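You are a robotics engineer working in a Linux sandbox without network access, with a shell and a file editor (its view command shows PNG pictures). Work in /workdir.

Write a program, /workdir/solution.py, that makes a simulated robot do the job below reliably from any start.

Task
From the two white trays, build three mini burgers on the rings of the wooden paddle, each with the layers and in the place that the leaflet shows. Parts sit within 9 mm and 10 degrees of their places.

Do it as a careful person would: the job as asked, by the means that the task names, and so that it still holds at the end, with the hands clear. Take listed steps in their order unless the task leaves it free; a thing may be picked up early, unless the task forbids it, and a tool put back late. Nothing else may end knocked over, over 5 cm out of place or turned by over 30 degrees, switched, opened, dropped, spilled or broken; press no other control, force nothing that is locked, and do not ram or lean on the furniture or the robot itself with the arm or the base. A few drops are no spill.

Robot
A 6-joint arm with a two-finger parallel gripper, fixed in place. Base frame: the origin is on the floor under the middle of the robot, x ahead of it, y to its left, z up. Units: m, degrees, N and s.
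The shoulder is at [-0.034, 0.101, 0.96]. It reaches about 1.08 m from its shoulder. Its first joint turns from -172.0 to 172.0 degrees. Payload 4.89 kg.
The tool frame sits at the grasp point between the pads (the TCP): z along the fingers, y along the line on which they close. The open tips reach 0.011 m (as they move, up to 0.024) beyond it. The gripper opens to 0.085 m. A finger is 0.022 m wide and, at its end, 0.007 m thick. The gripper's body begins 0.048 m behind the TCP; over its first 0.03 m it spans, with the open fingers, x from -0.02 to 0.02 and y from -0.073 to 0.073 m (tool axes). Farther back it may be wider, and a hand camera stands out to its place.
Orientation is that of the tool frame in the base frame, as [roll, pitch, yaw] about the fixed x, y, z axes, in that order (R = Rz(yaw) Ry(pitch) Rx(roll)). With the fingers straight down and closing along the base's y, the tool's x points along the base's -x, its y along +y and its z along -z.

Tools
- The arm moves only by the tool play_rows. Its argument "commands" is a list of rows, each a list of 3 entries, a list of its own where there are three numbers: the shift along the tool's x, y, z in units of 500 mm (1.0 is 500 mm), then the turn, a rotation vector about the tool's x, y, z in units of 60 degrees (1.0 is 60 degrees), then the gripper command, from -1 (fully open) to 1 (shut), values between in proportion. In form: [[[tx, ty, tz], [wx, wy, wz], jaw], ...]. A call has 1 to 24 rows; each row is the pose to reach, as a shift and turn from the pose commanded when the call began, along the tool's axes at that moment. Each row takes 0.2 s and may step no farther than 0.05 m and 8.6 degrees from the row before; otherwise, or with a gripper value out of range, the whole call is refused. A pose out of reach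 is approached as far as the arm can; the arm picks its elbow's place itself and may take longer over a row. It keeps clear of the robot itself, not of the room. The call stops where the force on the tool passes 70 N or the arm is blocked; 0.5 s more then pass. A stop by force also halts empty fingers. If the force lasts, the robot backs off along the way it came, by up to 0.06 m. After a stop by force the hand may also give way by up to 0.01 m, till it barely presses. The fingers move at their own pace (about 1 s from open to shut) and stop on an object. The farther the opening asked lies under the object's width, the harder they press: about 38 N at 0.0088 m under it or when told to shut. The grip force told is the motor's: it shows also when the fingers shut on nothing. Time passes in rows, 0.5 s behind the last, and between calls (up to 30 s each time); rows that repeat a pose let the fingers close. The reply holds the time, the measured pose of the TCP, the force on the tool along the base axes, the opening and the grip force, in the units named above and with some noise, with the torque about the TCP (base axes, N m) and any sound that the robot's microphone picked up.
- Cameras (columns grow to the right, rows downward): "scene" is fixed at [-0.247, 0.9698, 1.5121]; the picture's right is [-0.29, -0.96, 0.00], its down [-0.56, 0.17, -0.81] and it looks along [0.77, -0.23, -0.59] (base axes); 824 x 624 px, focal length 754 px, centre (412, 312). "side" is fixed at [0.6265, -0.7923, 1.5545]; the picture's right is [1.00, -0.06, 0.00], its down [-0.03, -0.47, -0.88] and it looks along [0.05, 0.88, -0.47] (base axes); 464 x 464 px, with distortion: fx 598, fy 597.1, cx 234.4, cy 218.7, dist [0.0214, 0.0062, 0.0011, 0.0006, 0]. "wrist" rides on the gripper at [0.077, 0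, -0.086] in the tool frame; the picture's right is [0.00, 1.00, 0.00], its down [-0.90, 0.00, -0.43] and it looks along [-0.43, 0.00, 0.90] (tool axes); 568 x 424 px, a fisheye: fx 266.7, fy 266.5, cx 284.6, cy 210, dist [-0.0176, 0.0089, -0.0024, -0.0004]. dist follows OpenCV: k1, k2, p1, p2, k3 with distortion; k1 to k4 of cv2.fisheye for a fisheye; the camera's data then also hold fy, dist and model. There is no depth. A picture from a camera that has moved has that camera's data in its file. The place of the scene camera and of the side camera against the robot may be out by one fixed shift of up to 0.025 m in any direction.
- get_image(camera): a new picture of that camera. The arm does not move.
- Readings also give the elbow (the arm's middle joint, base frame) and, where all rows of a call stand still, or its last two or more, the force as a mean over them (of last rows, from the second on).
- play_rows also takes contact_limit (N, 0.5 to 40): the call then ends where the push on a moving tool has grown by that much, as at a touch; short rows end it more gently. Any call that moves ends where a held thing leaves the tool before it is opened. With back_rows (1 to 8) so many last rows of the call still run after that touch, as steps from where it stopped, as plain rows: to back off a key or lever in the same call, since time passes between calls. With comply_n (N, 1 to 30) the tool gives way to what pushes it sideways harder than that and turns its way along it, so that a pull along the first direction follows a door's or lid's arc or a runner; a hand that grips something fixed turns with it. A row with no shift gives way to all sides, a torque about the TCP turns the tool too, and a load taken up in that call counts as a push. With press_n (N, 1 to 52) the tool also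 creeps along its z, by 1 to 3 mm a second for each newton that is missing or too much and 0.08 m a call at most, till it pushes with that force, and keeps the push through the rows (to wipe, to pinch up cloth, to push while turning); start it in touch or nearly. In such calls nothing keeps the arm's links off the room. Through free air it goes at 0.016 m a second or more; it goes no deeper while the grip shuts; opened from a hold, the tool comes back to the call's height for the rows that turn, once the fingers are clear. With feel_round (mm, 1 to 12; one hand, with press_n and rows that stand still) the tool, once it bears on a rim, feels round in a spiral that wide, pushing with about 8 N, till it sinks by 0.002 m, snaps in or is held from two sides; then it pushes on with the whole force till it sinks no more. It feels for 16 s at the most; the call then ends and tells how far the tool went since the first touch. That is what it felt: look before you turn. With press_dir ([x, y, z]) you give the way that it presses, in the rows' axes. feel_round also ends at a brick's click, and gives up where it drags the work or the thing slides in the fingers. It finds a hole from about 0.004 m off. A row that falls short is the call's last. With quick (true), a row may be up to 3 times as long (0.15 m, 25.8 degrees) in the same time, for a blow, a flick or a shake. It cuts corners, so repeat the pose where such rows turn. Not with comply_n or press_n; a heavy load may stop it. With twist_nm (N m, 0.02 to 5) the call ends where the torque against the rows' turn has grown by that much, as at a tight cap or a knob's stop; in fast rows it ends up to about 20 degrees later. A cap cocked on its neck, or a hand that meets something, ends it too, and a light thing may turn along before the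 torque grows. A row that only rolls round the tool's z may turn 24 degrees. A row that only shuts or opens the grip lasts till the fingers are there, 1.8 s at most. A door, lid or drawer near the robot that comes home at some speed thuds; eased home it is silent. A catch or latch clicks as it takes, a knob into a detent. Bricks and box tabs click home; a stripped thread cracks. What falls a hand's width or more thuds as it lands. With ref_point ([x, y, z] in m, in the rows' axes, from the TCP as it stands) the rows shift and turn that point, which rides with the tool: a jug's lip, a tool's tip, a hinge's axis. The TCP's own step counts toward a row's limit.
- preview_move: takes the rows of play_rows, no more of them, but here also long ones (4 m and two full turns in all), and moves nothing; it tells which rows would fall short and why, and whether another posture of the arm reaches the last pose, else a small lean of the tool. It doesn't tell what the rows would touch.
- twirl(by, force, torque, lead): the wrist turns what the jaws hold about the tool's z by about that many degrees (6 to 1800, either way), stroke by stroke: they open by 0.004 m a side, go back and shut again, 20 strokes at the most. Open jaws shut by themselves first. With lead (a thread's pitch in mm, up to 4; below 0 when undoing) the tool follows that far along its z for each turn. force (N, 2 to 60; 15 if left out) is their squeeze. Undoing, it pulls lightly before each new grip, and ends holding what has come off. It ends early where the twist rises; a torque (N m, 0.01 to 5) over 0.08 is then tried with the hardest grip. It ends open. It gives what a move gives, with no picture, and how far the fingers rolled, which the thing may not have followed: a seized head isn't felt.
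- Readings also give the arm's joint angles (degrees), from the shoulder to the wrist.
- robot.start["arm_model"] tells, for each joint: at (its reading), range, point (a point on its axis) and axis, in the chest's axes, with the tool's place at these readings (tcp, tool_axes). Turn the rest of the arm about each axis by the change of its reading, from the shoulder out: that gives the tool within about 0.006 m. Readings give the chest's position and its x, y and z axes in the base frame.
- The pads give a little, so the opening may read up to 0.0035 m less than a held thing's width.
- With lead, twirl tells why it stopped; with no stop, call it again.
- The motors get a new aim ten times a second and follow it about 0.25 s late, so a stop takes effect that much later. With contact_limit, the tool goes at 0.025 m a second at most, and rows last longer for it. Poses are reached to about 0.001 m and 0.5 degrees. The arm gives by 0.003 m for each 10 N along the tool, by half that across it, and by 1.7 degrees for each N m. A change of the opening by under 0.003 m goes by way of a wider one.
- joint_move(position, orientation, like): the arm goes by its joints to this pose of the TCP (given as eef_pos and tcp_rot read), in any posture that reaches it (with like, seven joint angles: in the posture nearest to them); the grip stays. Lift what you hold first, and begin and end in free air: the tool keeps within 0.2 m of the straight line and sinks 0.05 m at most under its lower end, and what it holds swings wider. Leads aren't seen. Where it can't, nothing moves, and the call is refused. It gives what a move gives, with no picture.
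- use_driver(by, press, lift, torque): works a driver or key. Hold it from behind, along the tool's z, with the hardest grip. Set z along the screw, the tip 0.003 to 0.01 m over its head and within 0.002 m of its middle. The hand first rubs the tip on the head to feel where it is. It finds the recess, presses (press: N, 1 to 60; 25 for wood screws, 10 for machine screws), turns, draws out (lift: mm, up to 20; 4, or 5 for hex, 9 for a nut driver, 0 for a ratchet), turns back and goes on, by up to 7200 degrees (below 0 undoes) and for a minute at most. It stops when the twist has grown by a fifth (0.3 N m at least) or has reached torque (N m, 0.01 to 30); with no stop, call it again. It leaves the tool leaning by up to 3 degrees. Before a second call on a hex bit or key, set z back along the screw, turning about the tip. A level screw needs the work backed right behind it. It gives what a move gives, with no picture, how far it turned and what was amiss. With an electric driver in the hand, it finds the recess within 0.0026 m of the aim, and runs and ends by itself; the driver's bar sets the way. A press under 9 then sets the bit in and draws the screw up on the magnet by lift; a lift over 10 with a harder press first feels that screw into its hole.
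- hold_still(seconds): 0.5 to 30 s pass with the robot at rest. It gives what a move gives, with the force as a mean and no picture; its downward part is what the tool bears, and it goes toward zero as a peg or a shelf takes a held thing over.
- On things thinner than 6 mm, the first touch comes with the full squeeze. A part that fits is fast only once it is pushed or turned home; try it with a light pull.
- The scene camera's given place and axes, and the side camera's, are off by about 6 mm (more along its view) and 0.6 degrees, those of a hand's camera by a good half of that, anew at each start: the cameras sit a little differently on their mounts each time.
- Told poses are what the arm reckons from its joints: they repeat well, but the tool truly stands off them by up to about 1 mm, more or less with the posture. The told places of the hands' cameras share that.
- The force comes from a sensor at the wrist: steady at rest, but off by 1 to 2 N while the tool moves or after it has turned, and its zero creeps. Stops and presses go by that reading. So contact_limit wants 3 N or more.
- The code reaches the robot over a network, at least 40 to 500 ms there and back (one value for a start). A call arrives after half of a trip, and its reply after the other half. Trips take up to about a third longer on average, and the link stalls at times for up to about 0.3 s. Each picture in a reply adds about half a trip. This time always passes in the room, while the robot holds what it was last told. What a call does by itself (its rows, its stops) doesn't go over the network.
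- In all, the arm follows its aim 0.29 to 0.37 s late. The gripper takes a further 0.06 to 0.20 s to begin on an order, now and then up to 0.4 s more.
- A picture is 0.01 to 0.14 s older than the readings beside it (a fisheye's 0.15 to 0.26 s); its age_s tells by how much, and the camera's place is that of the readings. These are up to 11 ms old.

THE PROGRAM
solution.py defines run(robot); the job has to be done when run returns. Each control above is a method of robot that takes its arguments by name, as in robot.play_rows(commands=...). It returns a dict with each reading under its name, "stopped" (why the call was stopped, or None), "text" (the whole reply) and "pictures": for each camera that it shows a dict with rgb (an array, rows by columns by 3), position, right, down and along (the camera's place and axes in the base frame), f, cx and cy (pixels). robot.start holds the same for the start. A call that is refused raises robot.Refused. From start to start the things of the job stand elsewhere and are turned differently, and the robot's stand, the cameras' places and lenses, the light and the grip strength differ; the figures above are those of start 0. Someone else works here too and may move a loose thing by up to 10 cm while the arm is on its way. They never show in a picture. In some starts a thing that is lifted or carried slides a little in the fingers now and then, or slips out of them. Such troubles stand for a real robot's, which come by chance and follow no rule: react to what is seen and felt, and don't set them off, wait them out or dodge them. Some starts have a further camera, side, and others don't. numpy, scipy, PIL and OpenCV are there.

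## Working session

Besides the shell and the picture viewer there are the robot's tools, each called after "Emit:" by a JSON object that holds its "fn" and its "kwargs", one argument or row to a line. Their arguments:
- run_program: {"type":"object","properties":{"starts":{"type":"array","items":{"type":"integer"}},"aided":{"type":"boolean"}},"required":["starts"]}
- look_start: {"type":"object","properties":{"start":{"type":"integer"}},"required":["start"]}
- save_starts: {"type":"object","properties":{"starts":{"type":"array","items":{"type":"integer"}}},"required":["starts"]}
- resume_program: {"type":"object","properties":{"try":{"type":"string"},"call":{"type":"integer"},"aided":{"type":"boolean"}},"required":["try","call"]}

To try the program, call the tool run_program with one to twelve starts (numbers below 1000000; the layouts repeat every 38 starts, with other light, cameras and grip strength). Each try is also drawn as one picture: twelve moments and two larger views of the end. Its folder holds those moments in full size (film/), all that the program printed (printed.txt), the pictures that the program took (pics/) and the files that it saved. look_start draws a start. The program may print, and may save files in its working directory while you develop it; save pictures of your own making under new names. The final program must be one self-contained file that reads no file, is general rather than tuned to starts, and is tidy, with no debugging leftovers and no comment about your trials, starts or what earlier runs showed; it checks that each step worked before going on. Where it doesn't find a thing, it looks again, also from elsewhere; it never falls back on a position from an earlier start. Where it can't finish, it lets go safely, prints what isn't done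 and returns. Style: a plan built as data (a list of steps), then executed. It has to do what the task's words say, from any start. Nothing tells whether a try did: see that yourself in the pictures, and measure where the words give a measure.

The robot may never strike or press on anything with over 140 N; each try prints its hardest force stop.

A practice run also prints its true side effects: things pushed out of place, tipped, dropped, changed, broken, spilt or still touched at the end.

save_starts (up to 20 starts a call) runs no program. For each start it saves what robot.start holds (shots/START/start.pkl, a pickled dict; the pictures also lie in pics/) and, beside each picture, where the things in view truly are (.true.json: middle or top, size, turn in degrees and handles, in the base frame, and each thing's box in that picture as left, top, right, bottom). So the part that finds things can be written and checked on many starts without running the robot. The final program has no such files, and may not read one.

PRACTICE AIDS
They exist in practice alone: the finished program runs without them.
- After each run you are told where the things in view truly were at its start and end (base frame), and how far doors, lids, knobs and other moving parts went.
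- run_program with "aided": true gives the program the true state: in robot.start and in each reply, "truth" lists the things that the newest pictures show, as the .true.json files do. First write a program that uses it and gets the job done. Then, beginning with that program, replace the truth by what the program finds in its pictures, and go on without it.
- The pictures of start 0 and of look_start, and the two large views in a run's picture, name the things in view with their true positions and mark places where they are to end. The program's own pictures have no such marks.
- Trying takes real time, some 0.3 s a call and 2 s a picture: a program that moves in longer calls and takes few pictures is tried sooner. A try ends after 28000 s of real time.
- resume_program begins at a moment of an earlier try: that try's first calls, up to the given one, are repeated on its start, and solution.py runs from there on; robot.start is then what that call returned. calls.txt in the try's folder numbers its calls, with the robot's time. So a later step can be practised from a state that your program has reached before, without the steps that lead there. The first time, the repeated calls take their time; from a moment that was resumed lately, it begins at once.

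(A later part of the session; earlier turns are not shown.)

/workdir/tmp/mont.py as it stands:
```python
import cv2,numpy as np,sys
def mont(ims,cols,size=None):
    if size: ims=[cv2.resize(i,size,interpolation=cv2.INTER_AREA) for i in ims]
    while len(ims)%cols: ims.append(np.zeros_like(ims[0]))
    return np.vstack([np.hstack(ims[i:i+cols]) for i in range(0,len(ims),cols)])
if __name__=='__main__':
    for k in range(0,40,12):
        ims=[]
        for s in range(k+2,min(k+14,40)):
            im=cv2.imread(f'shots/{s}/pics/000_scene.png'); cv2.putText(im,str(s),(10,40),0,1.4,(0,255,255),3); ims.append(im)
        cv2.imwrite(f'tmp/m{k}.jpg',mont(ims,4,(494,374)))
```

```bash
cd /workdir; cat dev/p2_vision.py
```

```text
# -------------------------------------------------------------------------------------- seeing

AROUND = heading(np.arange(0, 360, 5.0))
PROBE_STEP = 0.0005
MIN_FIT, MIN_PADDLE_FIT = 0.33, 0.38
MAX_OVERFLOW, MAX_UNLIKENESS, SURE_COST = 0.35, 5.0, -3.5


class View:
    """One picture and its camera. hand is where the gripper was; mount corrects the camera's pose."""

    def __init__(self, picture, hand=None, mount=np.zeros(6)):
        self.picture, self.hand = picture, hand
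        self.remount(mount)
        rgb = cv2.GaussianBlur(picture["rgb"].astype(np.float32), (0, 0), 0.6)
        pixels = rgb[::3, ::3].reshape(-1, 3)
        low, high = pixels.min(axis=1), pixels.max(axis=1)
        grey = pixels[(low > 0.65 * np.percentile(low, 96)) & (high < 248) & (low > 0.72 * high)]
        cast = np.median(grey / grey.mean(axis=1, keepdims=True), axis=0) if len(grey) > 50 else np.ones(3)
        white = np.percentile((pixels / cast).min(axis=1), 96)
        self.rgb = (np.minimum(rgb / cast, 255 / cast.max()) / max(white, 60)).astype(np.float32)

    def remount(self, mount):
        axes = np.array([self.picture[name] for name in ("right", "down", "along")], float).T
        self.position = np.asarray(self.picture["position"], float) + axes @ mount[:3]
        self.axes = axes @ Rotation.from_rotvec(mount[3:]).as_matrix()

    def project(self, points):
        """Pixels of the points, and their angles off the optical axis in radians."""
        camera = self.picture
        q = (points - self.position) @ self.axes
        r = np.hypot(q[..., 0], q[..., 1]) + 1e-12
        angle = np.arctan2(r, q[..., 2])
        k = camera.get("dist", np.zeros(4))
        if camera.get("model") == "fisheye":
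            spread = angle * np.polyval([k[3], k[2], k[1], k[0], 1], angle ** 2)
        else:
            spread = np.tan(np.minimum(angle, 1.2))
            spread = spread * np.polyval([k[1], k[0], 1], spread ** 2)
        focal = np.array([camera["f"], camera.get("fy", camera["f"])])
        return q[..., :2] * (spread / r)[..., None] * focal + [camera["cx"], camera["cy"]], angle

    def sample(self, points):
        """Colours at a 2-D array of points, and which of the points the picture shows."""
        pixels, angle = self.project(points)
        rows, columns = self.rgb.shape[:2]
        seen = (angle < 1.03) & ((pixels > 1) & (pixels < [columns - 2, rows - 2])).all(axis=-1)
        if self.hand is not None:
            seen &= ~self.hand.hides(self.position, points)
        colours = cv2.remap(self.rgb, pixels.astype(np.float32), None, cv2.INTER_LINEAR,
                            borderMode=cv2.BORDER_REPLICATE)
        return colours, seen

    def slant(self, points):
        """How far from straight down the camera sees the points."""
        ray = self.position - points
        return np.degrees(np.arctan2(np.hypot(ray[..., 0], ray[..., 1]), ray[..., 2]))

    def shows(self, point, max_slant):
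        """Whether a part at that point would be in plain sight."""
        return self.slant(point) < max_slant and self.sample((point + 0.03 * AROUND)[None])[1].mean() > 0.85

    def lines_up(self, spot, point, margin):
        """Whether the line of sight to spot passes point within margin."""
        ray = spot - self.position
        return level_distance(self.position + ray * (point[2] - self.position[2]) / ray[2], point) < margin


def level_grid(centre, half, step):
    x, y = np.meshgrid(*[np.arange(-round(half / step), round(half / step) + 1) * step] * 2)
    return centre + np.dstack([x, y, np.zeros_like(x)])


def hue_saturation_value(colours):
    hsv = cv2.cvtColor(np.ascontiguousarray(colours, np.float32), cv2.COLOR_RGB2HSV)
    return wrap(hsv[..., 0]), hsv[..., 1], hsv[..., 2]


def food_coloured(colours):
    """Food and wood, as against the white, grey and navy around them."""
    hue, saturation, value = hue_saturation_value(colours)
    return (hue > -70) & (hue < 130) & (saturation > np.where(hue < -15, 0.12, 0.24)) & (value > 0.12)


def wood_coloured(colours):
    hue, saturation, value = hue_saturation_value(colours)
    return (hue > 18) & (hue < 39) & (saturation > 0.24) & (saturation < 0.68) & (value > 0.35)


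def kind_coloured(colours, kind):
    """Colours that such a part may have, and that go better with it than with the paddle."""
    hue, saturation, value = looks = hue_saturation_value(colours)
    from_kind, from_wood = (sum(((x - usual) / spread) ** 2 for x, usual, spread in zip(looks, *model))
                            for model in ((kind.looks, kind.spread), (WOOD_LOOKS, WOOD_SPREAD)))
    return ((np.abs(hue - kind.looks[0]) < 3 * kind.spread[0]) & (saturation > 0.4 * kind.looks[1])
            & (value < kind.looks[2] + 3 * kind.spread[2]) & (from_kind < from_wood))


def contrast_space(colours):
    """Colours rescaled so that a change of tint counts for more than a shadow does."""
    r, g, b = np.moveaxis(np.log(colours + 0.2), -1, 0)
    return np.stack([(r + g + b) / 5, 1.5 * (r - g), (r + g) / 2 - b], axis=-1)


def mosaic(views, grid):
    """The colours on a level grid, each from the view that sees it most steeply."""
    colours, best = np.zeros(grid.shape, np.float32), np.full(grid.shape[:2], 80.0)
    for view in views:
        sampled, seen = view.sample(grid)
        slant = view.slant(grid)
        better = seen & (slant < best)
        colours[better], best[better] = sampled[better], slant[better]
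    return colours, best < 80


def round_spots(view, centre, half, step=0.0015, max_slant=45):
    """Places near centre, and at its height, where the picture shows a circle of a part's size."""
    grid = level_grid(centre, half + 0.04, step)
    colours, seen = view.sample(grid)
    image = cv2.GaussianBlur(contrast_space(colours), (0, 0), 1.0)
    slope = (np.gradient(image, axis=1) + 1j * np.gradient(image, axis=0)) * (0.001 / step)
    edges = (slope ** 2).sum(axis=-1)
    edges = seen * edges / (np.abs(edges) + 0.02 ** 2)
    offset = level_grid(np.zeros(3), 0.036, step) @ [1, 1j, 0]
    band = np.exp(-((np.abs(offset) - 0.026) / 0.003) ** 2)
    kernel = band * np.exp(2j * np.angle(offset)) / band.sum()
    score = cv2.filter2D(edges.real.copy(), -1, kernel.real) + cv2.filter2D(edges.imag.copy(), -1, kernel.imag)
    peaks = (score == ndimage.maximum_filter(score, int(0.025 / step))) & (score > 0.33) & seen
    peaks &= (view.slant(grid) < max_slant) & (np.abs(grid - centre).max(axis=-1) <= half)
    return list(grid[peaks][np.argsort(-score[peaks])])


def probe(view, points, normals, reach, line=False, kind=None):
    """How strongly an edge (or a thin dark line) shows along each normal, within reach either way.

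    With kind, edges count for more where that kind's colour ends.
    """
    count = round(reach / PROBE_STEP)
    steps = np.arange(-count, count + 1) * PROBE_STEP
    colours, seen = view.sample(points[:, None] + normals[:, None] * steps[:, None])
    image = contrast_space(colours)
    if line:
        change = ndimage.black_tophat(image[..., 0], size=(1, 15), mode="nearest")
    else:
        change = np.linalg.norm(ndimage.gaussian_filter1d(image, 1.0, axis=1, order=1, mode="nearest"), axis=-1)
    strength = seen * change / (change + 0.04)
    if kind is not None:
        own = kind_coloured(colours, kind).astype(float)
        within = ndimage.correlate1d(own, [1, 1, 1, 0, 0, 0, 0], axis=1, mode="nearest") / 3
        beyond = ndimage.correlate1d(own, [0] * 12 + [1] * 7, axis=1, mode="nearest") / 7
        strength *= 0.5 + 0.5 * within * np.clip(1 - 2 * beyond, 0, 1)
    return strength, seen


def align(strength, seen, levers, trials):
    """The change of pose that best lays a model on the probed edges, and how well it then fits.

    levers tells how far each model point moves along its normal for each unit of the change.
    """
    rows, last = np.arange(len(strength))[:, None], strength.shape[1] - 1

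    def columns(shifts):
        return np.clip(np.rint(shifts / PROBE_STEP).astype(int) + last // 2, 0, last)

    change = trials[np.argmax(strength[rows, columns(levers @ trials.T)].sum(axis=0))]
    for _ in range(3):
        near = columns((levers @ change)[:, None] + np.arange(-3, 4) * PROBE_STEP)
        weights = strength[rows, near] ** 6 + 1e-12
        shifts = ((weights * near).sum(axis=1) / weights.sum(axis=1) - last // 2) * PROBE_STEP
        weighted = levers.T * strength[rows, near].max(axis=1) ** 2
        change = change + np.linalg.solve(weighted @ levers + 0.05 * np.eye(len(change)),
                                          weighted @ (shifts - levers @ change))
    shown = seen[rows, near].all(axis=1)
    fit = strength[rows, near[:, 1:-1]].max(axis=1)[shown].sum() / max(shown.sum(), 0.4 * len(AROUND))
    return change, float(fit)


def lattice(*axes):
    """All combinations of values within +-reach for each (reach, step)."""
    ranges = [np.arange(-round(reach / step), round(reach / step) + 1) * step for reach, step in axes]
    return np.stack(np.meshgrid(*ranges), axis=-1).reshape(-1, len(axes))


def silhouette(kind, foot, eye):
    """The points of a level part that form its outline as seen from eye."""
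    radii, heights = np.array(kind.profile).T / 1000
    ray = eye - foot
    outermost = np.argmax((radii - (AROUND @ ray)[:, None]) / (ray[2] - heights), axis=1)
    return foot + AROUND * radii[outermost, None] + UP * heights[outermost, None]


def fit_part(views, kind, foot, reach=0.006, rise=0.0):
    """Moves foot sideways (and by up to rise in height) until the part's outline lies on the edges."""
    probes = []
    for view in views:
        points = silhouette(kind, foot, view.position)
        ray = points - view.position
        parallax = (AROUND * ray).sum(axis=1) / -ray[:, 2] * (rise > 0)
        probes.append((*probe(view, points, AROUND, 1.5 * reach + rise + 0.007, kind=kind),
                       np.c_[AROUND[:, :2], parallax]))
    step = 0.002 if rise else 0.001
    shift, fit = align(*map(np.concatenate, zip(*probes)), lattice((reach, step), (reach, step), (rise, step)))
    return foot + shift, fit


def unlikeness(view, kind, foot):
    """How badly what lies there goes with the looks of that kind: about 1 or less for a true one."""
    middle = foot + UP * min(kind.height, 0.016)
    rim = middle + (silhouette(kind, foot, view.position) - middle) * np.linspace(0.76, 0.98, 6)[:, None, None]
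    colours, seen = view.sample(rim)
    rim_looks = np.stack(hue_saturation_value(colours), axis=-1)
    strongest = np.argmax(rim_looks[..., 1] * (np.abs(rim_looks[..., 0] - 30) < 110), axis=0)
    rim_looks = rim_looks[strongest, np.arange(len(AROUND))][seen.all(axis=0)]

    face = level_grid(middle, 0.018, 0.001)
    colours, seen = view.sample(face)
    seen &= np.linalg.norm(face - middle, axis=-1) < 0.018
    if len(rim_looks) < len(AROUND) / 2 or seen.mean() < 0.4:
        return np.inf
    saturation = hue_saturation_value(colours)[1]
    fine, coarse = (ndimage.gaussian_filter(saturation * seen, sigma)[seen]
                    / ndimage.gaussian_filter(seen * 1.0, sigma)[seen] for sigma in (1.2, 3.5))
    mottling = np.log(max(100 * np.median(np.abs(fine - coarse)), 0.2))

    misfit = (np.array([*np.median(rim_looks, axis=0), mottling]) - kind.looks) / kind.spread
    misfit[0] = np.percentile(np.abs(rim_looks[:, 0] - kind.looks[0]), 65) / kind.spread[0]
    return float(np.mean(misfit ** 2))


def overflow(view, kind, foot):
    """The share of the outline beyond which the part's colour goes on, as it does on a larger thing."""
    colours, seen = view.sample(silhouette(kind, foot, view.position) + AROUND * np.array([0.003, 0.004, 0.005])[:, None, None])
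    return (kind_coloured(colours, kind) & seen).sum() / max(seen.sum(), 1)


def confirm(view, kind, foot, reach=0.008):
    """The foot of a part of that kind near the given one, or None if the picture shows none."""
    foot, fit = fit_part([view], kind, foot, reach)
    if fit < MIN_FIT or overflow(view, kind, foot) > MAX_OVERFLOW:
        return None
    own = unlikeness(view, kind, foot)
    rival = min(unlikeness(view, other, foot + UP * (kind.height - other.height) / 2) for other in KINDS.values())
    return foot if own < min(MAX_UNLIKENESS, rival + 2) else None


def identify(view, spot, views):
    """The part that a round spot of view is, judged from the views that show it best, or None."""
    colours, _ = view.sample(spot + np.linspace(0.017, 0.029, 9)[:, None, None] * AROUND)
    if food_coloured(colours).any(axis=0).mean() < 0.4:
        return None
    others = [other for other in views if other is not view and other.shows(spot, 48)]
    witnesses = [view, *sorted(others, key=lambda other: np.linalg.norm(other.position - spot))[:2]]
    stereo = max(level_distance(view.position, other.position) for other in witnesses) > 0.07
    candidates = []
    for kind in KINDS.values():
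        foot, _ = fit_part([view], kind, spot - UP * 0.6 * kind.height)
        if unlikeness(view, kind, foot) > 2 * MAX_UNLIKENESS:
            continue
        foot, _ = fit_part(witnesses, kind, foot, 0.008, rise=0.014 if stereo else 0.0)
        fit, spill, unlike = np.average(
            [(fit_part([other], kind, foot, 0.0)[1], overflow(other, kind, foot),
              min(unlikeness(other, kind, foot), 3 * MAX_UNLIKENESS)) for other in witnesses],
            axis=0, weights=[np.linalg.norm(other.position - foot) ** -3 for other in witnesses])
        if fit > MIN_FIT and spill < MAX_OVERFLOW and unlike < MAX_UNLIKENESS:
            candidates.append((unlike - 10 * fit, Part(kind, foot), stereo))
    return min(candidates, key=lambda candidate: candidate[0], default=None)


def find_parts(views, heights=(TABLE_Z + 0.01,), known=()):
    """The parts other than the known ones that the views show; of several views, two must show each."""
    found = []
    for view in sorted(views, key=lambda view: view.position[2]):
        for z in heights:
            for spot in round_spots(view, at_height(view.position, z), view.position[2] - z):
                taken = [*known, *(part for cost, part in found if cost < SURE_COST)]
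                if any(view.lines_up(spot, (part.foot + part.top) / 2, 0.014) for part in taken):
                    continue
                cost, part, stereo = identify(view, spot, views) or (None, None, False)
                if part and (stereo or len(views) == 1):
                    found.append((cost, part))
    parts = []
    for _, part in sorted(found, key=lambda entry: entry[0]):
        if all(level_distance(part.foot, other.foot) > 0.025 for other in parts):
            parts.append(part)
    return parts


def match_board(evidence, grid, stencil, yaws, aloneness):
    """For each grid point, how well the evidence fills a shape there but not its surroundings, and at what yaw.

    stencil(offsets, yaw) tells how far the offsets lie outside the shape.
    """
    offsets = level_grid(np.zeros(3), 0.21, grid[0, 1, 0] - grid[0, 0, 0])
    best, best_yaw = np.full(evidence.shape, -np.inf), np.zeros(evidence.shape)
    for yaw in yaws:
        outside = stencil(offsets, yaw)
        inner, band = outside < 0, (outside > 0.004) & (outside < 0.022)
        score = cv2.filter2D(evidence.astype(np.float32), -1, inner / inner.sum() - aloneness * band / band.sum(),
                             borderType=cv2.BORDER_CONSTANT)
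        best_yaw[score > best] = yaw
        best = np.maximum(best, score)
    return best, best_yaw


def fit_board(views, board, features, reach):
    """Shifts and turns a board until its features (points, normals, is a line) lie on the pictures'."""
    arm, probes = board.size[0] / 2, []
    for view in views:
        for points, normals, line in features:
            turning = np.cross(points - board.centre, normals)[:, 2] / arm
            probes.append((*probe(view, points, normals, 1.5 * reach + 0.012, line), np.c_[normals[:, :2], turning]))
    trials = lattice((reach, 0.0015), (reach, 0.0015), (min(1.5 * reach, 0.009), 0.0015))
    change, fit = align(*map(np.concatenate, zip(*probes)), trials)
    return Board(board.centre + [*change[:2], 0], board.yaw + np.degrees(change[2] / arm), board.size), fit


def fit_paddle(view, paddle, covers=(), reach=0.009):
    """Goes by what the covering parts leave in sight of the paddle's outline and rings."""
    rings = [(ring_centre(paddle, ring) + RING_RADIUS * AROUND, AROUND, True) for ring in range(3)]
    features = []
    for points, normals, line in [(*paddle.border(), False), (*handle_of(paddle).border(), False), *rings]:
        free = line | (outside_paddle(paddle, points + 0.002 * normals) > 0)
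        for part in covers:
            free &= ~part.hides(view.position, points, 0.002)
        if free.any():
            features.append((points[free], normals[free], line))
    return fit_board([view], paddle, features, reach)


def confirm_paddle(view, paddle, covers, reach=0.009):
    """The paddle as the picture shows it near the given place, or None if it is not there."""
    seen_as, fit = fit_paddle(view, paddle, covers, reach)
    if fit < MIN_PADDLE_FIT or level_distance(seen_as.centre, paddle.centre) > 1.8 * reach:
        return None
    points, normals = seen_as.border()
    colours, seen = view.sample(points - normals * np.array([0.004, 0.008, 0.012])[:, None, None])
    return seen_as if food_coloured(colours)[seen].sum() > 0.8 * seen.sum() else None


def fit_tray(views, tray):
    """Goes by the inner wall of the rim, which close pictures show as a grey line."""
    wall = replace(tray, size=(TRAY_SIZE[0] - 0.007, TRAY_SIZE[1] - 0.007))
    closest = sorted(views, key=lambda view: np.linalg.norm(view.position - tray.centre))[:3]
    return fit_board(closest, tray, [(*wall.border(), True)], 0.003)[0]


def rough_paddle(views, centre, half):
    """The paddle as a lone patch of wood of its shape, or None."""
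    grid = level_grid(at_height(centre, PADDLE_Z), half, 0.004)
    colours, _ = mosaic(views, grid)
    evidence = 0.5 * wood_coloured(colours) + 0.5 * food_coloured(colours)
    score, yaw = match_board(evidence, grid, lambda offsets, a: outside_paddle(Board(np.zeros(3), a, PADDLE_SIZE), offsets),
                             np.arange(-180, 180, 4.0), 1.0)
    best = np.unravel_index(np.argmax(score), score.shape)
    return Board(grid[best], yaw[best], PADDLE_SIZE) if score[best] > 0.55 else None


def find_trays(views, centre, parts):
    """The two white trays, of those white oblongs that have parts on or beside them."""
    grid = level_grid(at_height(centre, TRAY_RIM_Z), 0.66, 0.004)
    colours, seen = mosaic(views, grid)
    whiteness = np.clip((colours.min(axis=-1) - 0.5) / 0.35, 0, 1) * seen
    nearest = np.min([np.linalg.norm((grid - part.foot)[..., :2], axis=-1) for part in parts], axis=0)
    whiteness[nearest < 0.033] = 0.9
    score, yaw = match_board(ndimage.grey_opening(whiteness, size=9), grid,
                             lambda offsets, a: Board(np.zeros(3), a, TRAY_SIZE).outside(offsets),
                             np.arange(-90, 90, 3.0), 0.15)
    score[nearest > 0.13] = 0
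    trays = []
    while len(trays) < 2 and score.max() > 0.5:
        best = np.unravel_index(np.argmax(score), score.shape)
        trays.append(fit_tray(views, Board(grid[best], yaw[best], TRAY_SIZE)))
        score[trays[-1].outside(grid) < 0.1] = 0
    return trays


def calibrate_mount(views, paddle):
    """The wrist camera's error of pose, from the bare rings as seen from several sides.

    Returns the correction, the paddle as it then lies and the error that is left, in pixels.
    """
    sightings = []
    for view in views:
        seen_as, _ = fit_paddle(view, paddle, reach=0.015)
        for ring in range(3):
            centre = ring_centre(seen_as, ring)
            strength, seen = probe(view, centre + RING_RADIUS * AROUND, AROUND, 0.009, line=True)
            shift, fit = align(strength, seen, AROUND[:, :2], lattice((0.004, 0.0005), (0.004, 0.0005)))
            if fit > 0.3 and seen.mean() > 0.8 and view.slant(centre) < 48:
                sightings.append((view, ring, view.project(centre + [*shift, 0])[0]))

    def paddle_for(x):
        return Board(paddle.centre + [x[6], x[7], 0], paddle.yaw + np.degrees(x[8]), PADDLE_SIZE)

    def errors(x):
        for view in views:
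            view.remount(x[:6])
        misses = [view.project(ring_centre(paddle_for(x), ring))[0] - pixel for view, ring, pixel in sightings]
        return np.concatenate([x[:3] / 0.005, x[3:6] / 0.008, x[6:] / 0.1, *misses])

    x = least_squares(errors, np.zeros(9), x_scale=0.005, loss="soft_l1").x
    left = errors(x)[9:]
    return x[:6], paddle_for(x), np.sqrt(np.mean(left ** 2)) if len(sightings) >= 6 else np.inf
```

```bash
cd /workdir; cat dev/tools.py dev/show.py; cat runs/009_start1/printed.txt; wc runs/009_start1/trace.txt; grep -n "search_near\|Setback" runs/009_start1/trace.txt | head
```

```text
import numpy as np, cv2, json, glob, sys, types, pickle
sys.path.insert(0,'/workdir/tmp')
from mont import mont
def src(): return ''.join(open(f).read() for f in sorted(glob.glob('/workdir/dev/p[0-9]_*.py')))
S=types.ModuleType('S'); sys.modules['S']=S; exec(compile(src(),'/workdir/dev/all.py','exec'),S.__dict__); open('/workdir/dev/all.py','w').write(src())
NAMES={'mini bun bottom':'bun bottom','mini bun top':'bun top','fried mini patty':'patty','cheese round':'cheese','small tomato slice':'tomato','onion slice':'onion','cucumber slice':'cucumber'}
def pic(path):
    path=path.rsplit('.',1)[0] if path.endswith(('.png','.json')) else path
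    d=json.load(open(path+'.json')); d['rgb']=cv2.imread(path+'.png')[:,:,::-1].copy(); return d
def view(path,gap=.085,mount=np.zeros(6)):
    d=pic(path); hand=None
    if 'wrist' in path:
        a=np.radians(25.4); C=np.array([[0,1,0],[-np.cos(a),0,-np.sin(a)],[-np.sin(a),0,np.cos(a)]]).T
        R=np.array([d['right'],d['down'],d['along']]).T@C.T
        hand=S.Hand(np.array(d['position'])-R@[.077,0,-.086],R,gap)
    return S.View(d,hand,mount)
def truth(s):
    th={}
    for f in glob.glob(f'/workdir/shots/{s%38}/pics/*.true.json'):
        for t in json.load(open(f))['things']: th[(t['name'],tuple(t['centre']))]=t
    return list(th.values())
def true_paddle(s):
    t=[t for t in truth(s) if 'paddle' in t['name']][0]
    return S.Board(S.at_height(np.array(t['centre'])-.0205*S.heading(t['yaw']),.816),t['yaw'],S.PADDLE_SIZE)
def u8(c): return np.clip(c[...,::-1]*230,0,255).astype(np.uint8).copy()
np.set_printoptions(precision=4,suppress=True,linewidth=160)
class Run:
    def __init__(s,d):
        s.d='/workdir/runs/'+d; s.meta=pickle.load(open(s.d+'/views.pkl','rb')); s.files=sorted(glob.glob(s.d+'/pics/*wrist.png'),key=lambda f:int(f.split('/')[-1].split('_')[0]))
        if len(s.files)>len(s.meta): s.files=s.files[1:]
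    def V(s,n,mount=None):
        p,a,g,l,m=s.meta[n-1][:5]
        v=S.View(pic(s.files[n-1]),S.Hand(p,a,g),m if mount is None else mount); v.n=n; return v
    def raw(s,n): return cv2.imread(s.files[n-1])
def dots(im,v,pts,col=(0,255,0),k=1):
    for p in v.project(np.asarray(pts))[0].reshape(-1,2):
        if np.isfinite(p).all() and abs(p).max()<3000: cv2.circle(im,(int((p[0]+.5)*k),int((p[1]+.5)*k)),1,col,-1)
    return im
def label(im,t):
    cv2.putText(im,str(t),(5,18),0,.6,(0,0,0),3); cv2.putText(im,str(t),(5,18),0,.6,(0,255,255),1); return im
def grid(ims,c,path):
    while len(ims)%c: ims=ims+[np.zeros_like(ims[0])]
    cv2.imwrite(path,np.vstack([np.hstack(ims[i:i+c]) for i in range(0,len(ims),c)]))
import sys; sys.path.insert(0,'/workdir/dev')
from tools import *
r=Run(sys.argv[1]); ns=[int(x) for x in sys.argv[2:]]
grid([label(r.raw(n),n) for n in ns],3 if len(ns)!=4 and len(ns)>2 else min(2,len(ns)),'/workdir/tmp/m1.png')
Setback with the bun bottom as layer 1 on ring 1: the bun bottom is not where it was.
Setback with the bun bottom as layer 1 on ring 3: the bun top has left the fingers.
Not done: bun bottom as layer 1 on ring 1; bun bottom as layer 1 on ring 2; bun bottom as layer 1 on ring 3; patty as layer 2 on ring 1; cucumber as layer 2 on ring 2; tomato as layer 2 on ring 3; cheese as layer 3 on ring 1; patty as layer 3 on ring 2; patty as layer 3 on ring 3; patty as layer 4 on ring 1; cheese as layer 4 on ring 2; onion as layer 4 on ring 3; onion as layer 5 on ring 1; tomato as layer 5 on ring 2; cucumber as layer 5 on ring 3; bun top as layer 6 on ring 1; bun top as layer 6 on ring 2; bun top as layer 6 on ring 3.
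  857 10611 77913 runs/009_start1/trace.txt
15:  75.7 > search_near [, [0.4095, 0.6226, 0.8]]
17:  83.7 !! perform Setback('the bun bottom is not where it was')
672:1055.8 !! tidy_up Setback('the bun top has left the fingers')
676:1060.1 > search_near [, [0.4421, 0.7823, 0.8592]]
```

```bash
cd /workdir; head -60 runs/009_start1/trace.txt | cut -c1-1200
```

```text
   0.0   rough_paddle [[V?], [0.06, 0.0001, 0.9601], 1.1] -> B([0.6, 0.6561, 0.816],-44.0) 
   0.0   rough_paddle [[V1], [0.6, 0.6561, 0.816], 0.4] -> B([0.584, 0.6481, 0.816],-44.0) 
   0.0   rough_paddle [[V4, V5], [0.584, 0.6481, 0.816], 0.35] -> B([0.584, 0.6441, 0.816],-44.0) 
   0.0   calibrate_mount [[V2, V3, V4, V5], B([0.584, 0.6441, 0.816],-44.0)] -> [[0.0057, 0.0005, -0.0018, 0.0004, 0.0031, 0.0005], B([0.581, 0.6508, 0.816],-44.7), 0.1129] 
  24.0 > perform [, bun bottom as layer 1 on ring 1]
  24.0 > survey []
  44.4   find_parts [[V6, V7, V8, V9, V10]] -> [<tomato [0.6867, 0.4083, 0.8009]>, <patty [0.3503, 0.8828, 0.8014]>, <cheese [0.5913, 0.4634, 0.8003]>, <patty [0.3086, 0.7877, 0.8018]>, <tomato [0.9754, 0.3363, 0.7992]>, <bun top [0.3659, 0.73, 0.7999]>, <patty [0.5106, 0.5722, 0.7994]>, <bun top [0.4189, 0.7726, 0.8014]>, <bun top [0.4641, 0.828, 0.7966]>, <bun bottom [0.4099, 0.6223, 0.8002]>, <bun bottom [0.1451, 0.8788, 0.8009]>, <cucumber [0.7341, 0.456, 0.8022]>, <patty [0.7959, 0.3959, 0.8007]>, <bun bottom [0.2263, 0.9498, 0.8036]>] 
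  67.3   find_parts [[V6, V7, V8, V9, V10, V11, V12, V13, V14, V15, V16, V17]] -> [<tomato [0.6862, 0.4087, 0.8017]>, <bun top [0.3692, 0.7283, 0.7996]>, <patty [0.3489, 0.8819, 0.8038]>, <bun bottom [0.145, 0.8785, 0.8018]>, <tomato [0.9746, 0.3362, 0.8]>, <cheese [0.5912, 0.4642, 0.8005]>, <bun top [0.4168, 0.7758, 0.799]>, <bun bottom [0.4095, 0.6226, 0.8013]>, <patty [0.7942, 0.396, 0.8029]>, <bun top [0.4656, 0.8251, 0.7987]>, <cucumber [0.7821, 0.518, 0.8035]>, <patty [0.3073, 0.7876, 0.8045]>, <bun bottom [0.2255, 0.95, 0.8029]>, <patty [0.5104, 0.572, 0.8002]>, <cheese [0.8413, 0.4438, 0.8022]>, <onion [0.8105, 0.2959, 0.8037]>, <cucumber [0.733, 0.4559, 0.802]>, <onion [0.9008, 0.2268, 0.8079]>] 
  67.3   fit_tray [[V6, V7, V8, V9, V10, V11, V12, V13, V14, V15, V16, V17], B([0.353, 0.8348, 0.809],-45.0)] -> B([0.3516, 0.8372, 0.809],-44.9) 
  67.3   fit_tray [[V6, V7, V8, V9, V10, V11, V12, V13, V14, V15, V16, V17], B([0.793, 0.3988, 0.809],-45.0)] -> B([0.789, 0.3994, 0.809],-44.9) 
  67.3 < survey [<bun top [0.4656, 0.8251, 0.804]>, <bun top [0.4168, 0.7758, 0.804]>, <bun top [0.3692, 0.7283, 0.804]>, <tomato [0.9746, 0.3362, 0.8]>, <patty [0.5104, 0.572, 0.8]>, <cheese [0.5912, 0.4642, 0.8]>, <bun bottom [0.4095, 0.6226, 0.8]>, <tomato [0.6862, 0.4087, 0.804]>, <bun bottom [0.145, 0.8785, 0.8]>, <cucumber [0.733, 0.4559, 0.804]>, <cheese [0.8413, 0.4438, 0.804]>, <bun bottom [0.2255, 0.95, 0.8]>, <patty [0.7942, 0.396, 0.804]>, <cucumber [0.7821, 0.518, 0.804]>, <onion [0.8105, 0.2959, 0.804]>, <patty [0.3489, 0.8819, 0.804]>, <patty [0.3073, 0.7876, 0.804]>, <onion [0.9008, 0.2268, 0.8079] perched>][B([0.3516, 0.8372, 0.809],-44.9), B([0.789, 0.3994, 0.809],-44.9)]Counter()
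  67.3 > pick [, <bun bottom [0.4095, 0.6226, 0.8]>]
  67.3   choose_grip [, <bun bottom [0.4095, 0.6226, 0.8]>, []] -> P([0.4095, 0.6226, 0.8],200,0) room=21.4
  75.7   confirm [V18, bun bottom, [0.4095, 0.6226, 0.8], 0.014] -> None d=14.8 fit=0.16 unl=280.3 rival=8.6 onion by=refresh
  75.7 > search_near [, [0.4095, 0.6226, 0.8]]
  83.7   find_parts [[V19, V20, V21], [0.81, 0.832, 0.854]] -> [<patty [0.3068, 0.7871, 0.8029]>, <bun top [0.4187, 0.7827, 0.7928]>, <bun top [0.3671, 0.731, 0.7994]>, <cheese [0.5909, 0.465, 0.801]>, <patty [0.5094, 0.5729, 0.802]>, <bun bottom [0.4705, 0.6231, 0.8009]>] 
  83.7 !! perform Setback('the bun bottom is not where it was')
  83.7 > tidy_up []
  83.7 > free_hand []
  83.7 > pick [, <bun top [0.4187, 0.7827, 0.804] astray>]
  83.7   choose_grip [, <bun top [0.4187, 0.7827, 0.804] astray>, []] -> P([0.4187, 0.7827, 0.804],265,0) room=3.1
  88.0   confirm [V22, bun top, [0.4187, 0.7827, 0.804], 0.014] -> [0.4128, 0.7762, 0.804] d=8.8 fit=0.54 unl=0.1 rival=6.7 bun bottom by=refresh
  88.0   confirm [V22, bun top, [0.4168, 0.7758, 0.804]] -> [0.4148, 0.7752, 0.804] d=2.1 fit=0.67 unl=0.1 rival=5.8 bun bottom by=refresh
  88.0   confirm [V22, bun top, [0.3671, 0.731, 0.804]] -> [0.3683, 0.7263, 0.804] d=4.9 fit=0.71 unl=0.6 rival=7.0 bun bottom by=refresh
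  88.0   confirm [V22, patty, [0.3068, 0.7871, 0.804]] -> [0.3073, 0.7863, 0.804] d=0.9 fit=0.70 unl=0.4 rival=4.3 tomato by=refresh
  88.0   find_parts [[V22]] -> [] 
  88.0   choose_grip [, <bun top [0.4128, 0.7762, 0.804] astray>, []] -> P([0.4128, 0.7762, 0.804],285,0) room=3.3
  90.9   confirm [V23, bun top, [0.4128, 0.7762, 0.804], 0.014] -> [0.4146, 0.7753, 0.804] d=2.1 fit=0.68 unl=0.3 rival=5.4 bun bottom by=refresh
  90.9   confirm [V23, bun top, [0.4148, 0.7752, 0.804]] -> [0.4147, 0.7752, 0.804] d=0.1 fit=0.69 unl=0.3 rival=5.4 bun bottom by=refresh
  90.9   confirm [V23, bun top, [0.3683, 0.7263, 0.804]] -> [0.3675, 0.7266, 0.804] d=0.8 fit=0.71 unl=0.9 rival=7.3 tomato by=refresh
  90.9   find_parts [[V23]] -> [] 
  90.9   choose_grip [, <bun top [0.4146, 0.7753, 0.804] astray>, []] -> P([0.4146, 0.7753, 0.804],280,0) room=5.0
  96.7   feel_down [, P([0.4146, 0.7753, 0.801],280,0), 0.008] -> True dz=0.3 dxy=1.0 gap=0.0644 F=[-0.2, -0.4, 0.7]
 100.4   set_gap [, 0.0475] -> None 0.054 15.7
 100.4 > free_hand []
 106.8   feel_down [, P([0.4146, 0.7753, 0.8046],280,0), 0.015] -> True dz=0.3 dxy=0.3 gap=0.054 F=[0.1, -0.3, 1.0]
 109.0   set_gap [, 0.064] -> None 0.0641 0.1
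 111.0 > inspect []
 114.0   confirm_paddle V24 True B([0.5807, 0.6507, 0.816],-44.9) d=0.3 fit=0.68 wood=1.00 by=view_paddle
 114.0 > tidy_up []
 114.0 > free_hand []
 114.0 > pick [, <bun top [0.4146, 0.7753, 0.804] astray>]
 114.0   choose_grip [, <bun top [0.4146, 0.7753, 0.804] astray>, []] -> P([0.4146, 0.7753, 0.804],280,0) room=5.0
 117.3   confirm [V25, bun top, [0.4146, 0.7753, 0.804], 0.014] -> [0.4156, 0.775, 0.804] d=0.9 fit=0.69 unl=0.2 rival=5.2 bun bottom by=refresh
 117.3   confirm [V25, bun top, [0.4147, 0.7752, 0.804]] -> [0.4156, 0.775, 0.804] d=0.9 fit=0.69 unl=0.2 rival=5.2 bun bottom by=refresh
 117.3   confirm [V25, bun top, [0.3675, 0.7266, 0.804]] -> [0.3674, 0.7266, 0.804] d=0.1 fit=0.75 unl=0.7 rival=7.2 tomato by=refresh
 117.3   find_parts [[V25]] -> [] 
 117.3   choose_grip [, <bun top [0.4156, 0.775, 0.804] astray>, []] -> P([0.4156, 0.775, 0.804],280,0) room=5.0
 123.2   feel_down [, P([0.4156, 0.775, 0.8011],280,0), 0.008] -> True dz=0.4 dxy=0.4 gap=0.0641 F=[-0.3, 0.2, 0.5]
 127.0   set_gap [, 0.0475] -> None 0.054 15.7
 127.0 > free_hand []
 133.4   feel_down [, P([0.4156, 0.775, 0.8046],280,0), 0.015] -> True dz=0.3 dxy=0.1 gap=0.054 F=[0.0, 0.1, 1.1]
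 135.4   set_gap [, 0.064] -> None 0.0641 0.1
 137.4 > inspect []
 140.4   confirm_paddle V26 True B([0.5805, 0.6511, 0.816],-44.8) d=0.5 fit=0.68 wood=0.95 by=view_paddle
 140.4 > tidy_up []
 140.4 > free_hand []
 140.4 > pick [, <bun top [0.4156, 0.775, 0.804] astray>]
 140.4   choose_grip [, <bun top [0.4156, 0.775, 0.804] astray>, []] -> P([0.4156, 0.775, 0.804],280,0) room=5.0
 143.8   confirm [V27, bun top, [0.4156, 0.775, 0.804], 0.014] -> [0.4163, 0.7753, 0.804] d=0.8 fit=0.70 unl=0.3 rival=5.1 bun bottom by=refresh
```

```bash
cd /workdir; cat runs/009_start12/printed.txt; grep -v "choose_grip\|find_parts \[\[V[0-9]*\]\] -> \[\]\|> inspect\|> free_hand\|> place" runs/009_start12/trace.txt | awk '!(/confirm \[/ && !/None/ && /by=(refresh)/)' | grep -n "!!\|None d\|search_near\|find_parts\|survey\|NOTE\|tidy" | cut -c1-900
```

```text
Setback with the cucumber as layer 2 on ring 2: the cucumber is not where it was.
Setback with the cheese as layer 3 on ring 1: the cheese has left the fingers.
Setback with the cheese as layer 3 on ring 1: the cheese is not where it was.
Setback with the patty as layer 3 on ring 3: the patty is not where it was.
Setback with the patty as layer 3 on ring 3: the fingers shut to 46 mm where the cheese was.
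The patty lies 5 mm off ring 3.
The patty lies 6 mm off ring 3.
Setback with the onion as layer 4 on ring 3: the onion is not where it was.
All three burgers are built.
6:  20.9 > survey []
7:  38.5   find_parts [[V6, V7, V8, V9, V10]] -> [<bun top [0.4032, 0.4794, 0.7946]>, <tomato [0.5989, 0.3115, 0.7985]>, <bun top [0.4914, 0.4454, 0.7954]>, <bun top [0.3649, 0.5876, 0.7989]>, <cheese [0.6745, 0.2629, 0.8016]>, <patty [0.7648, 0.2223, 0.8012]>, <patty [0.4009, 0.7412, 0.8037]>, <patty [0.3057, 0.6471, 0.8039]>, <patty [0.3534, 0.694, 0.8039]>, <cucumber [0.5501, 0.3808, 0.8017]>, <cucumber [0.9823, 0.1449, 0.8011]>, <tomato [0.8415, 0.1733, 0.8]>, <cheese [0.8396, 0.3021, 0.8013]>, <bun bottom [0.1743, 0.7688, 0.8046]>, <bun bottom [0.2456, 0.7073, 0.8054]>, <bun bottom [0.3494, 0.8078, 0.8039]>, <onion [0.929, 0.0593, 0.8007]>, <onion [0.7722, 0.3512, 0.8023]>] 
8:  60.9   find_parts [[V6, V7, V8, V9, V10, V11, V12, V13, V14, V15, V16, V17, V18]] -> [<patty [0.7651, 0.2226, 0.804]>, <bun top [0.4044, 0.4795, 0.797]>, <bun top [0.4927, 0.4451, 0.7984]>, <tomato [0.5996, 0.311, 0.7995]>, <patty [0.4015, 0.741, 0.8027]>, <cheese [0.6754, 0.2634, 0.803]>, <bun top [0.3667, 0.5867, 0.8007]>, <bun bottom [0.1734, 0.7686, 0.8003]>, <patty [0.3537, 0.6937, 0.8033]>, <patty [0.306, 0.6466, 0.8034]>, <bun bottom [0.246, 0.707, 0.8044]>, <tomato [0.8415, 0.1744, 0.8021]>, <cucumber [0.5495, 0.3802, 0.7998]>, <cheese [0.84, 0.3024, 0.8033]>, <bun bottom [0.3498, 0.807, 0.8041]>, <cucumber [0.9824, 0.1455, 0.801]>, <onion [0.9283, 0.0596, 0.804]>, <onion [0.7729, 0.3512, 0.804]>] 
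11:  60.9 < survey [<bun top [0.4044, 0.4795, 0.8]>, <bun top [0.4927, 0.4451, 0.8]>, <tomato [0.5996, 0.311, 0.8]>, <cucumber [0.5495, 0.3802, 0.8]>, <bun bottom [0.1734, 0.7686, 0.8]>, <bun top [0.3667, 0.5867, 0.804]>, <cucumber [0.9824, 0.1455, 0.8]>, <tomato [0.8415, 0.1744, 0.804]>, <patty [0.4015, 0.741, 0.804]>, <cheese [0.6754, 0.2634, 0.804]>, <patty [0.3537, 0.6937, 0.804]>, <cheese [0.84, 0.3024, 0.804]>, <patty [0.306, 0.6466, 0.804]>, <onion [0.9283, 0.0596, 0.8]>, <patty [0.7651, 0.2226, 0.804]>, <onion [0.7729, 0.3512, 0.804]>, <bun bottom [0.3498, 0.807, 0.804]>, <bun bottom [0.246, 0.707, 0.804]>][B([0.7923, 0.2545, 0.809],-45.2), B([0.3525, 0.6934, 0.809],-45.2)]Counter()
58: 183.1   confirm [V35, cucumber, [0.5495, 0.3802, 0.8], 0.014] -> None d=13.9 fit=0.18 unl=114.4 rival=14.9 onion by=refresh
59: 183.1 > search_near [, [0.5495, 0.3802, 0.8]]
60: 190.8   find_parts [[V36, V37, V38], [0.81, 0.832, 0.854]] -> [<bun top [0.4934, 0.4452, 0.7979]>, <bun top [0.4057, 0.4793, 0.799]>, <tomato [0.5984, 0.3107, 0.7997]>, <cheese [0.6762, 0.2613, 0.8006]>, <cucumber [0.5777, 0.3919, 0.8001]>] 
61: 190.8 !! perform Setback('the cucumber is not where it was')
62: 190.8 > tidy_up []
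95: 267.2 !! perform Setback('the cheese has left the fingers')
96: 267.2 > tidy_up []
98: 270.9 > search_near [, [0.5132, 0.5744, 0.8641]]
99: 278.8   find_parts [[V49, V50, V51], [0.81, 0.832, 0.854]] -> [<bun top [0.4925, 0.4445, 0.7965]>, <bun top [0.4043, 0.4792, 0.7985]>, <bun top [0.365, 0.5878, 0.8003]>, <patty [0.4019, 0.7407, 0.8049]>, <patty [0.3069, 0.6468, 0.8049]>, <cheese [0.6459, 0.2979, 0.8107]>] 
106: 287.6   confirm [V53, cheese, [0.84, 0.3024, 0.804], 0.014] -> None d=13.7 fit=0.16 unl=247.4 rival=20.2 onion by=refresh
107: 287.6 > search_near [, [0.84, 0.3024, 0.804]]
108: 294.1   find_parts [[V54, V55, V56], [0.81, 0.832, 0.854]] -> [<patty [0.7407, 0.2652, 0.8138]>, <tomato [0.8567, 0.2568, 0.8039]>, <cheese [0.8113, 0.3424, 0.8128]>, <cucumber [0.9811, 0.147, 0.8013]>, <onion [0.7457, 0.3914, 0.8197]>, <onion [0.9282, 0.0608, 0.8019]>] 
109: 294.1 !! perform Setback('the cheese is not where it was')
110: 294.1 > tidy_up []
112: 298.8   confirm [V57, patty, [0.7651, 0.2226, 0.804]] -> None d=10.3 fit=0.09 unl=203.1 rival=23.0 cucumber by=refresh
113: 298.8   confirm [V57, onion, [0.7729, 0.3512, 0.804]] -> None d=4.6 fit=0.15 unl=17.9 rival=144.6 cucumber by=refresh
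122: 326.6 > tidy_up []
124: 329.9   confirm [V59, onion, [0.7729, 0.3512, 0.804]] -> None d=8.9 fit=0.14 unl=15.3 rival=6.4 cheese by=refresh
126: 337.8   confirm [V60, onion, [0.7729, 0.3512, 0.804]] -> None d=9.9 fit=0.12 unl=16.6 rival=41.5 patty by=refresh
161: 423.9   confirm [V70, patty, [0.7651, 0.2226, 0.804], 0.014] -> None d=2.9 fit=0.04 unl=206.6 rival=19.2 onion by=refresh
162: 423.9 > search_near [, [0.7651, 0.2226, 0.804]]
163: 431.4   find_parts [[V71, V72, V73], [0.81, 0.832, 0.854, 0.876]] -> [<tomato [0.8552, 0.2563, 0.8034]>, <cheese [0.6404, 0.3004, 0.819]>, <onion [0.7421, 0.39, 0.8187]>] 
164: 431.4 !! perform Setback('the patty is not where it was')
165: 431.4 > tidy_up []
175: 462.1 > tidy_up []
180: 477.0 > search_near [, [0.6408, 0.2976, 0.8187]]
181: 484.6   find_parts [[V77, V78, V79], [0.81, 0.832, 0.854, 0.876]] -> [<bun top [0.4922, 0.4474, 0.7959]>, <cheese [0.6386, 0.2948, 0.817]>, <bun top [0.404, 0.4815, 0.7964]>] 
182: 484.6 !! tidy_up Setback('the fingers shut to 46 mm where the cheese was')
183: 484.6 > tidy_up []
223: 580.5 > tidy_up []
250: 650.9 > tidy_up []
290: 748.9   confirm [V115, onion, [0.7729, 0.3512, 0.804], 0.014] -> None d=10.8 fit=0.04 unl=41.8 rival=130.1 cheese by=refresh
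291: 748.9 > search_near [, [0.7729, 0.3512, 0.804]]
292: 755.8   find_parts [[V116, V117, V118], [0.81, 0.832, 0.854, 0.876]] -> [<tomato [0.8551, 0.2536, 0.8031]>] 
293: 755.8 !! perform Setback('the onion is not where it was')
294: 755.8 > tidy_up []
322: 820.2   confirm [V127, onion, [0.6415, 0.4471, 0.853], 0.012] -> None d=1.4 fit=0.55 unl=5.8 rival=8.1 patty by=check_stack
338: 871.4   confirm [V135, onion, [0.6417, 0.4471, 0.853], 0.012] -> None d=1.7 fit=0.52 unl=6.8 rival=7.3 patty by=check_stack
```

```bash
cd /workdir; python3 dev/show.py 009_start12 36 49 54 55 56 71
```

```text
(no output)
```

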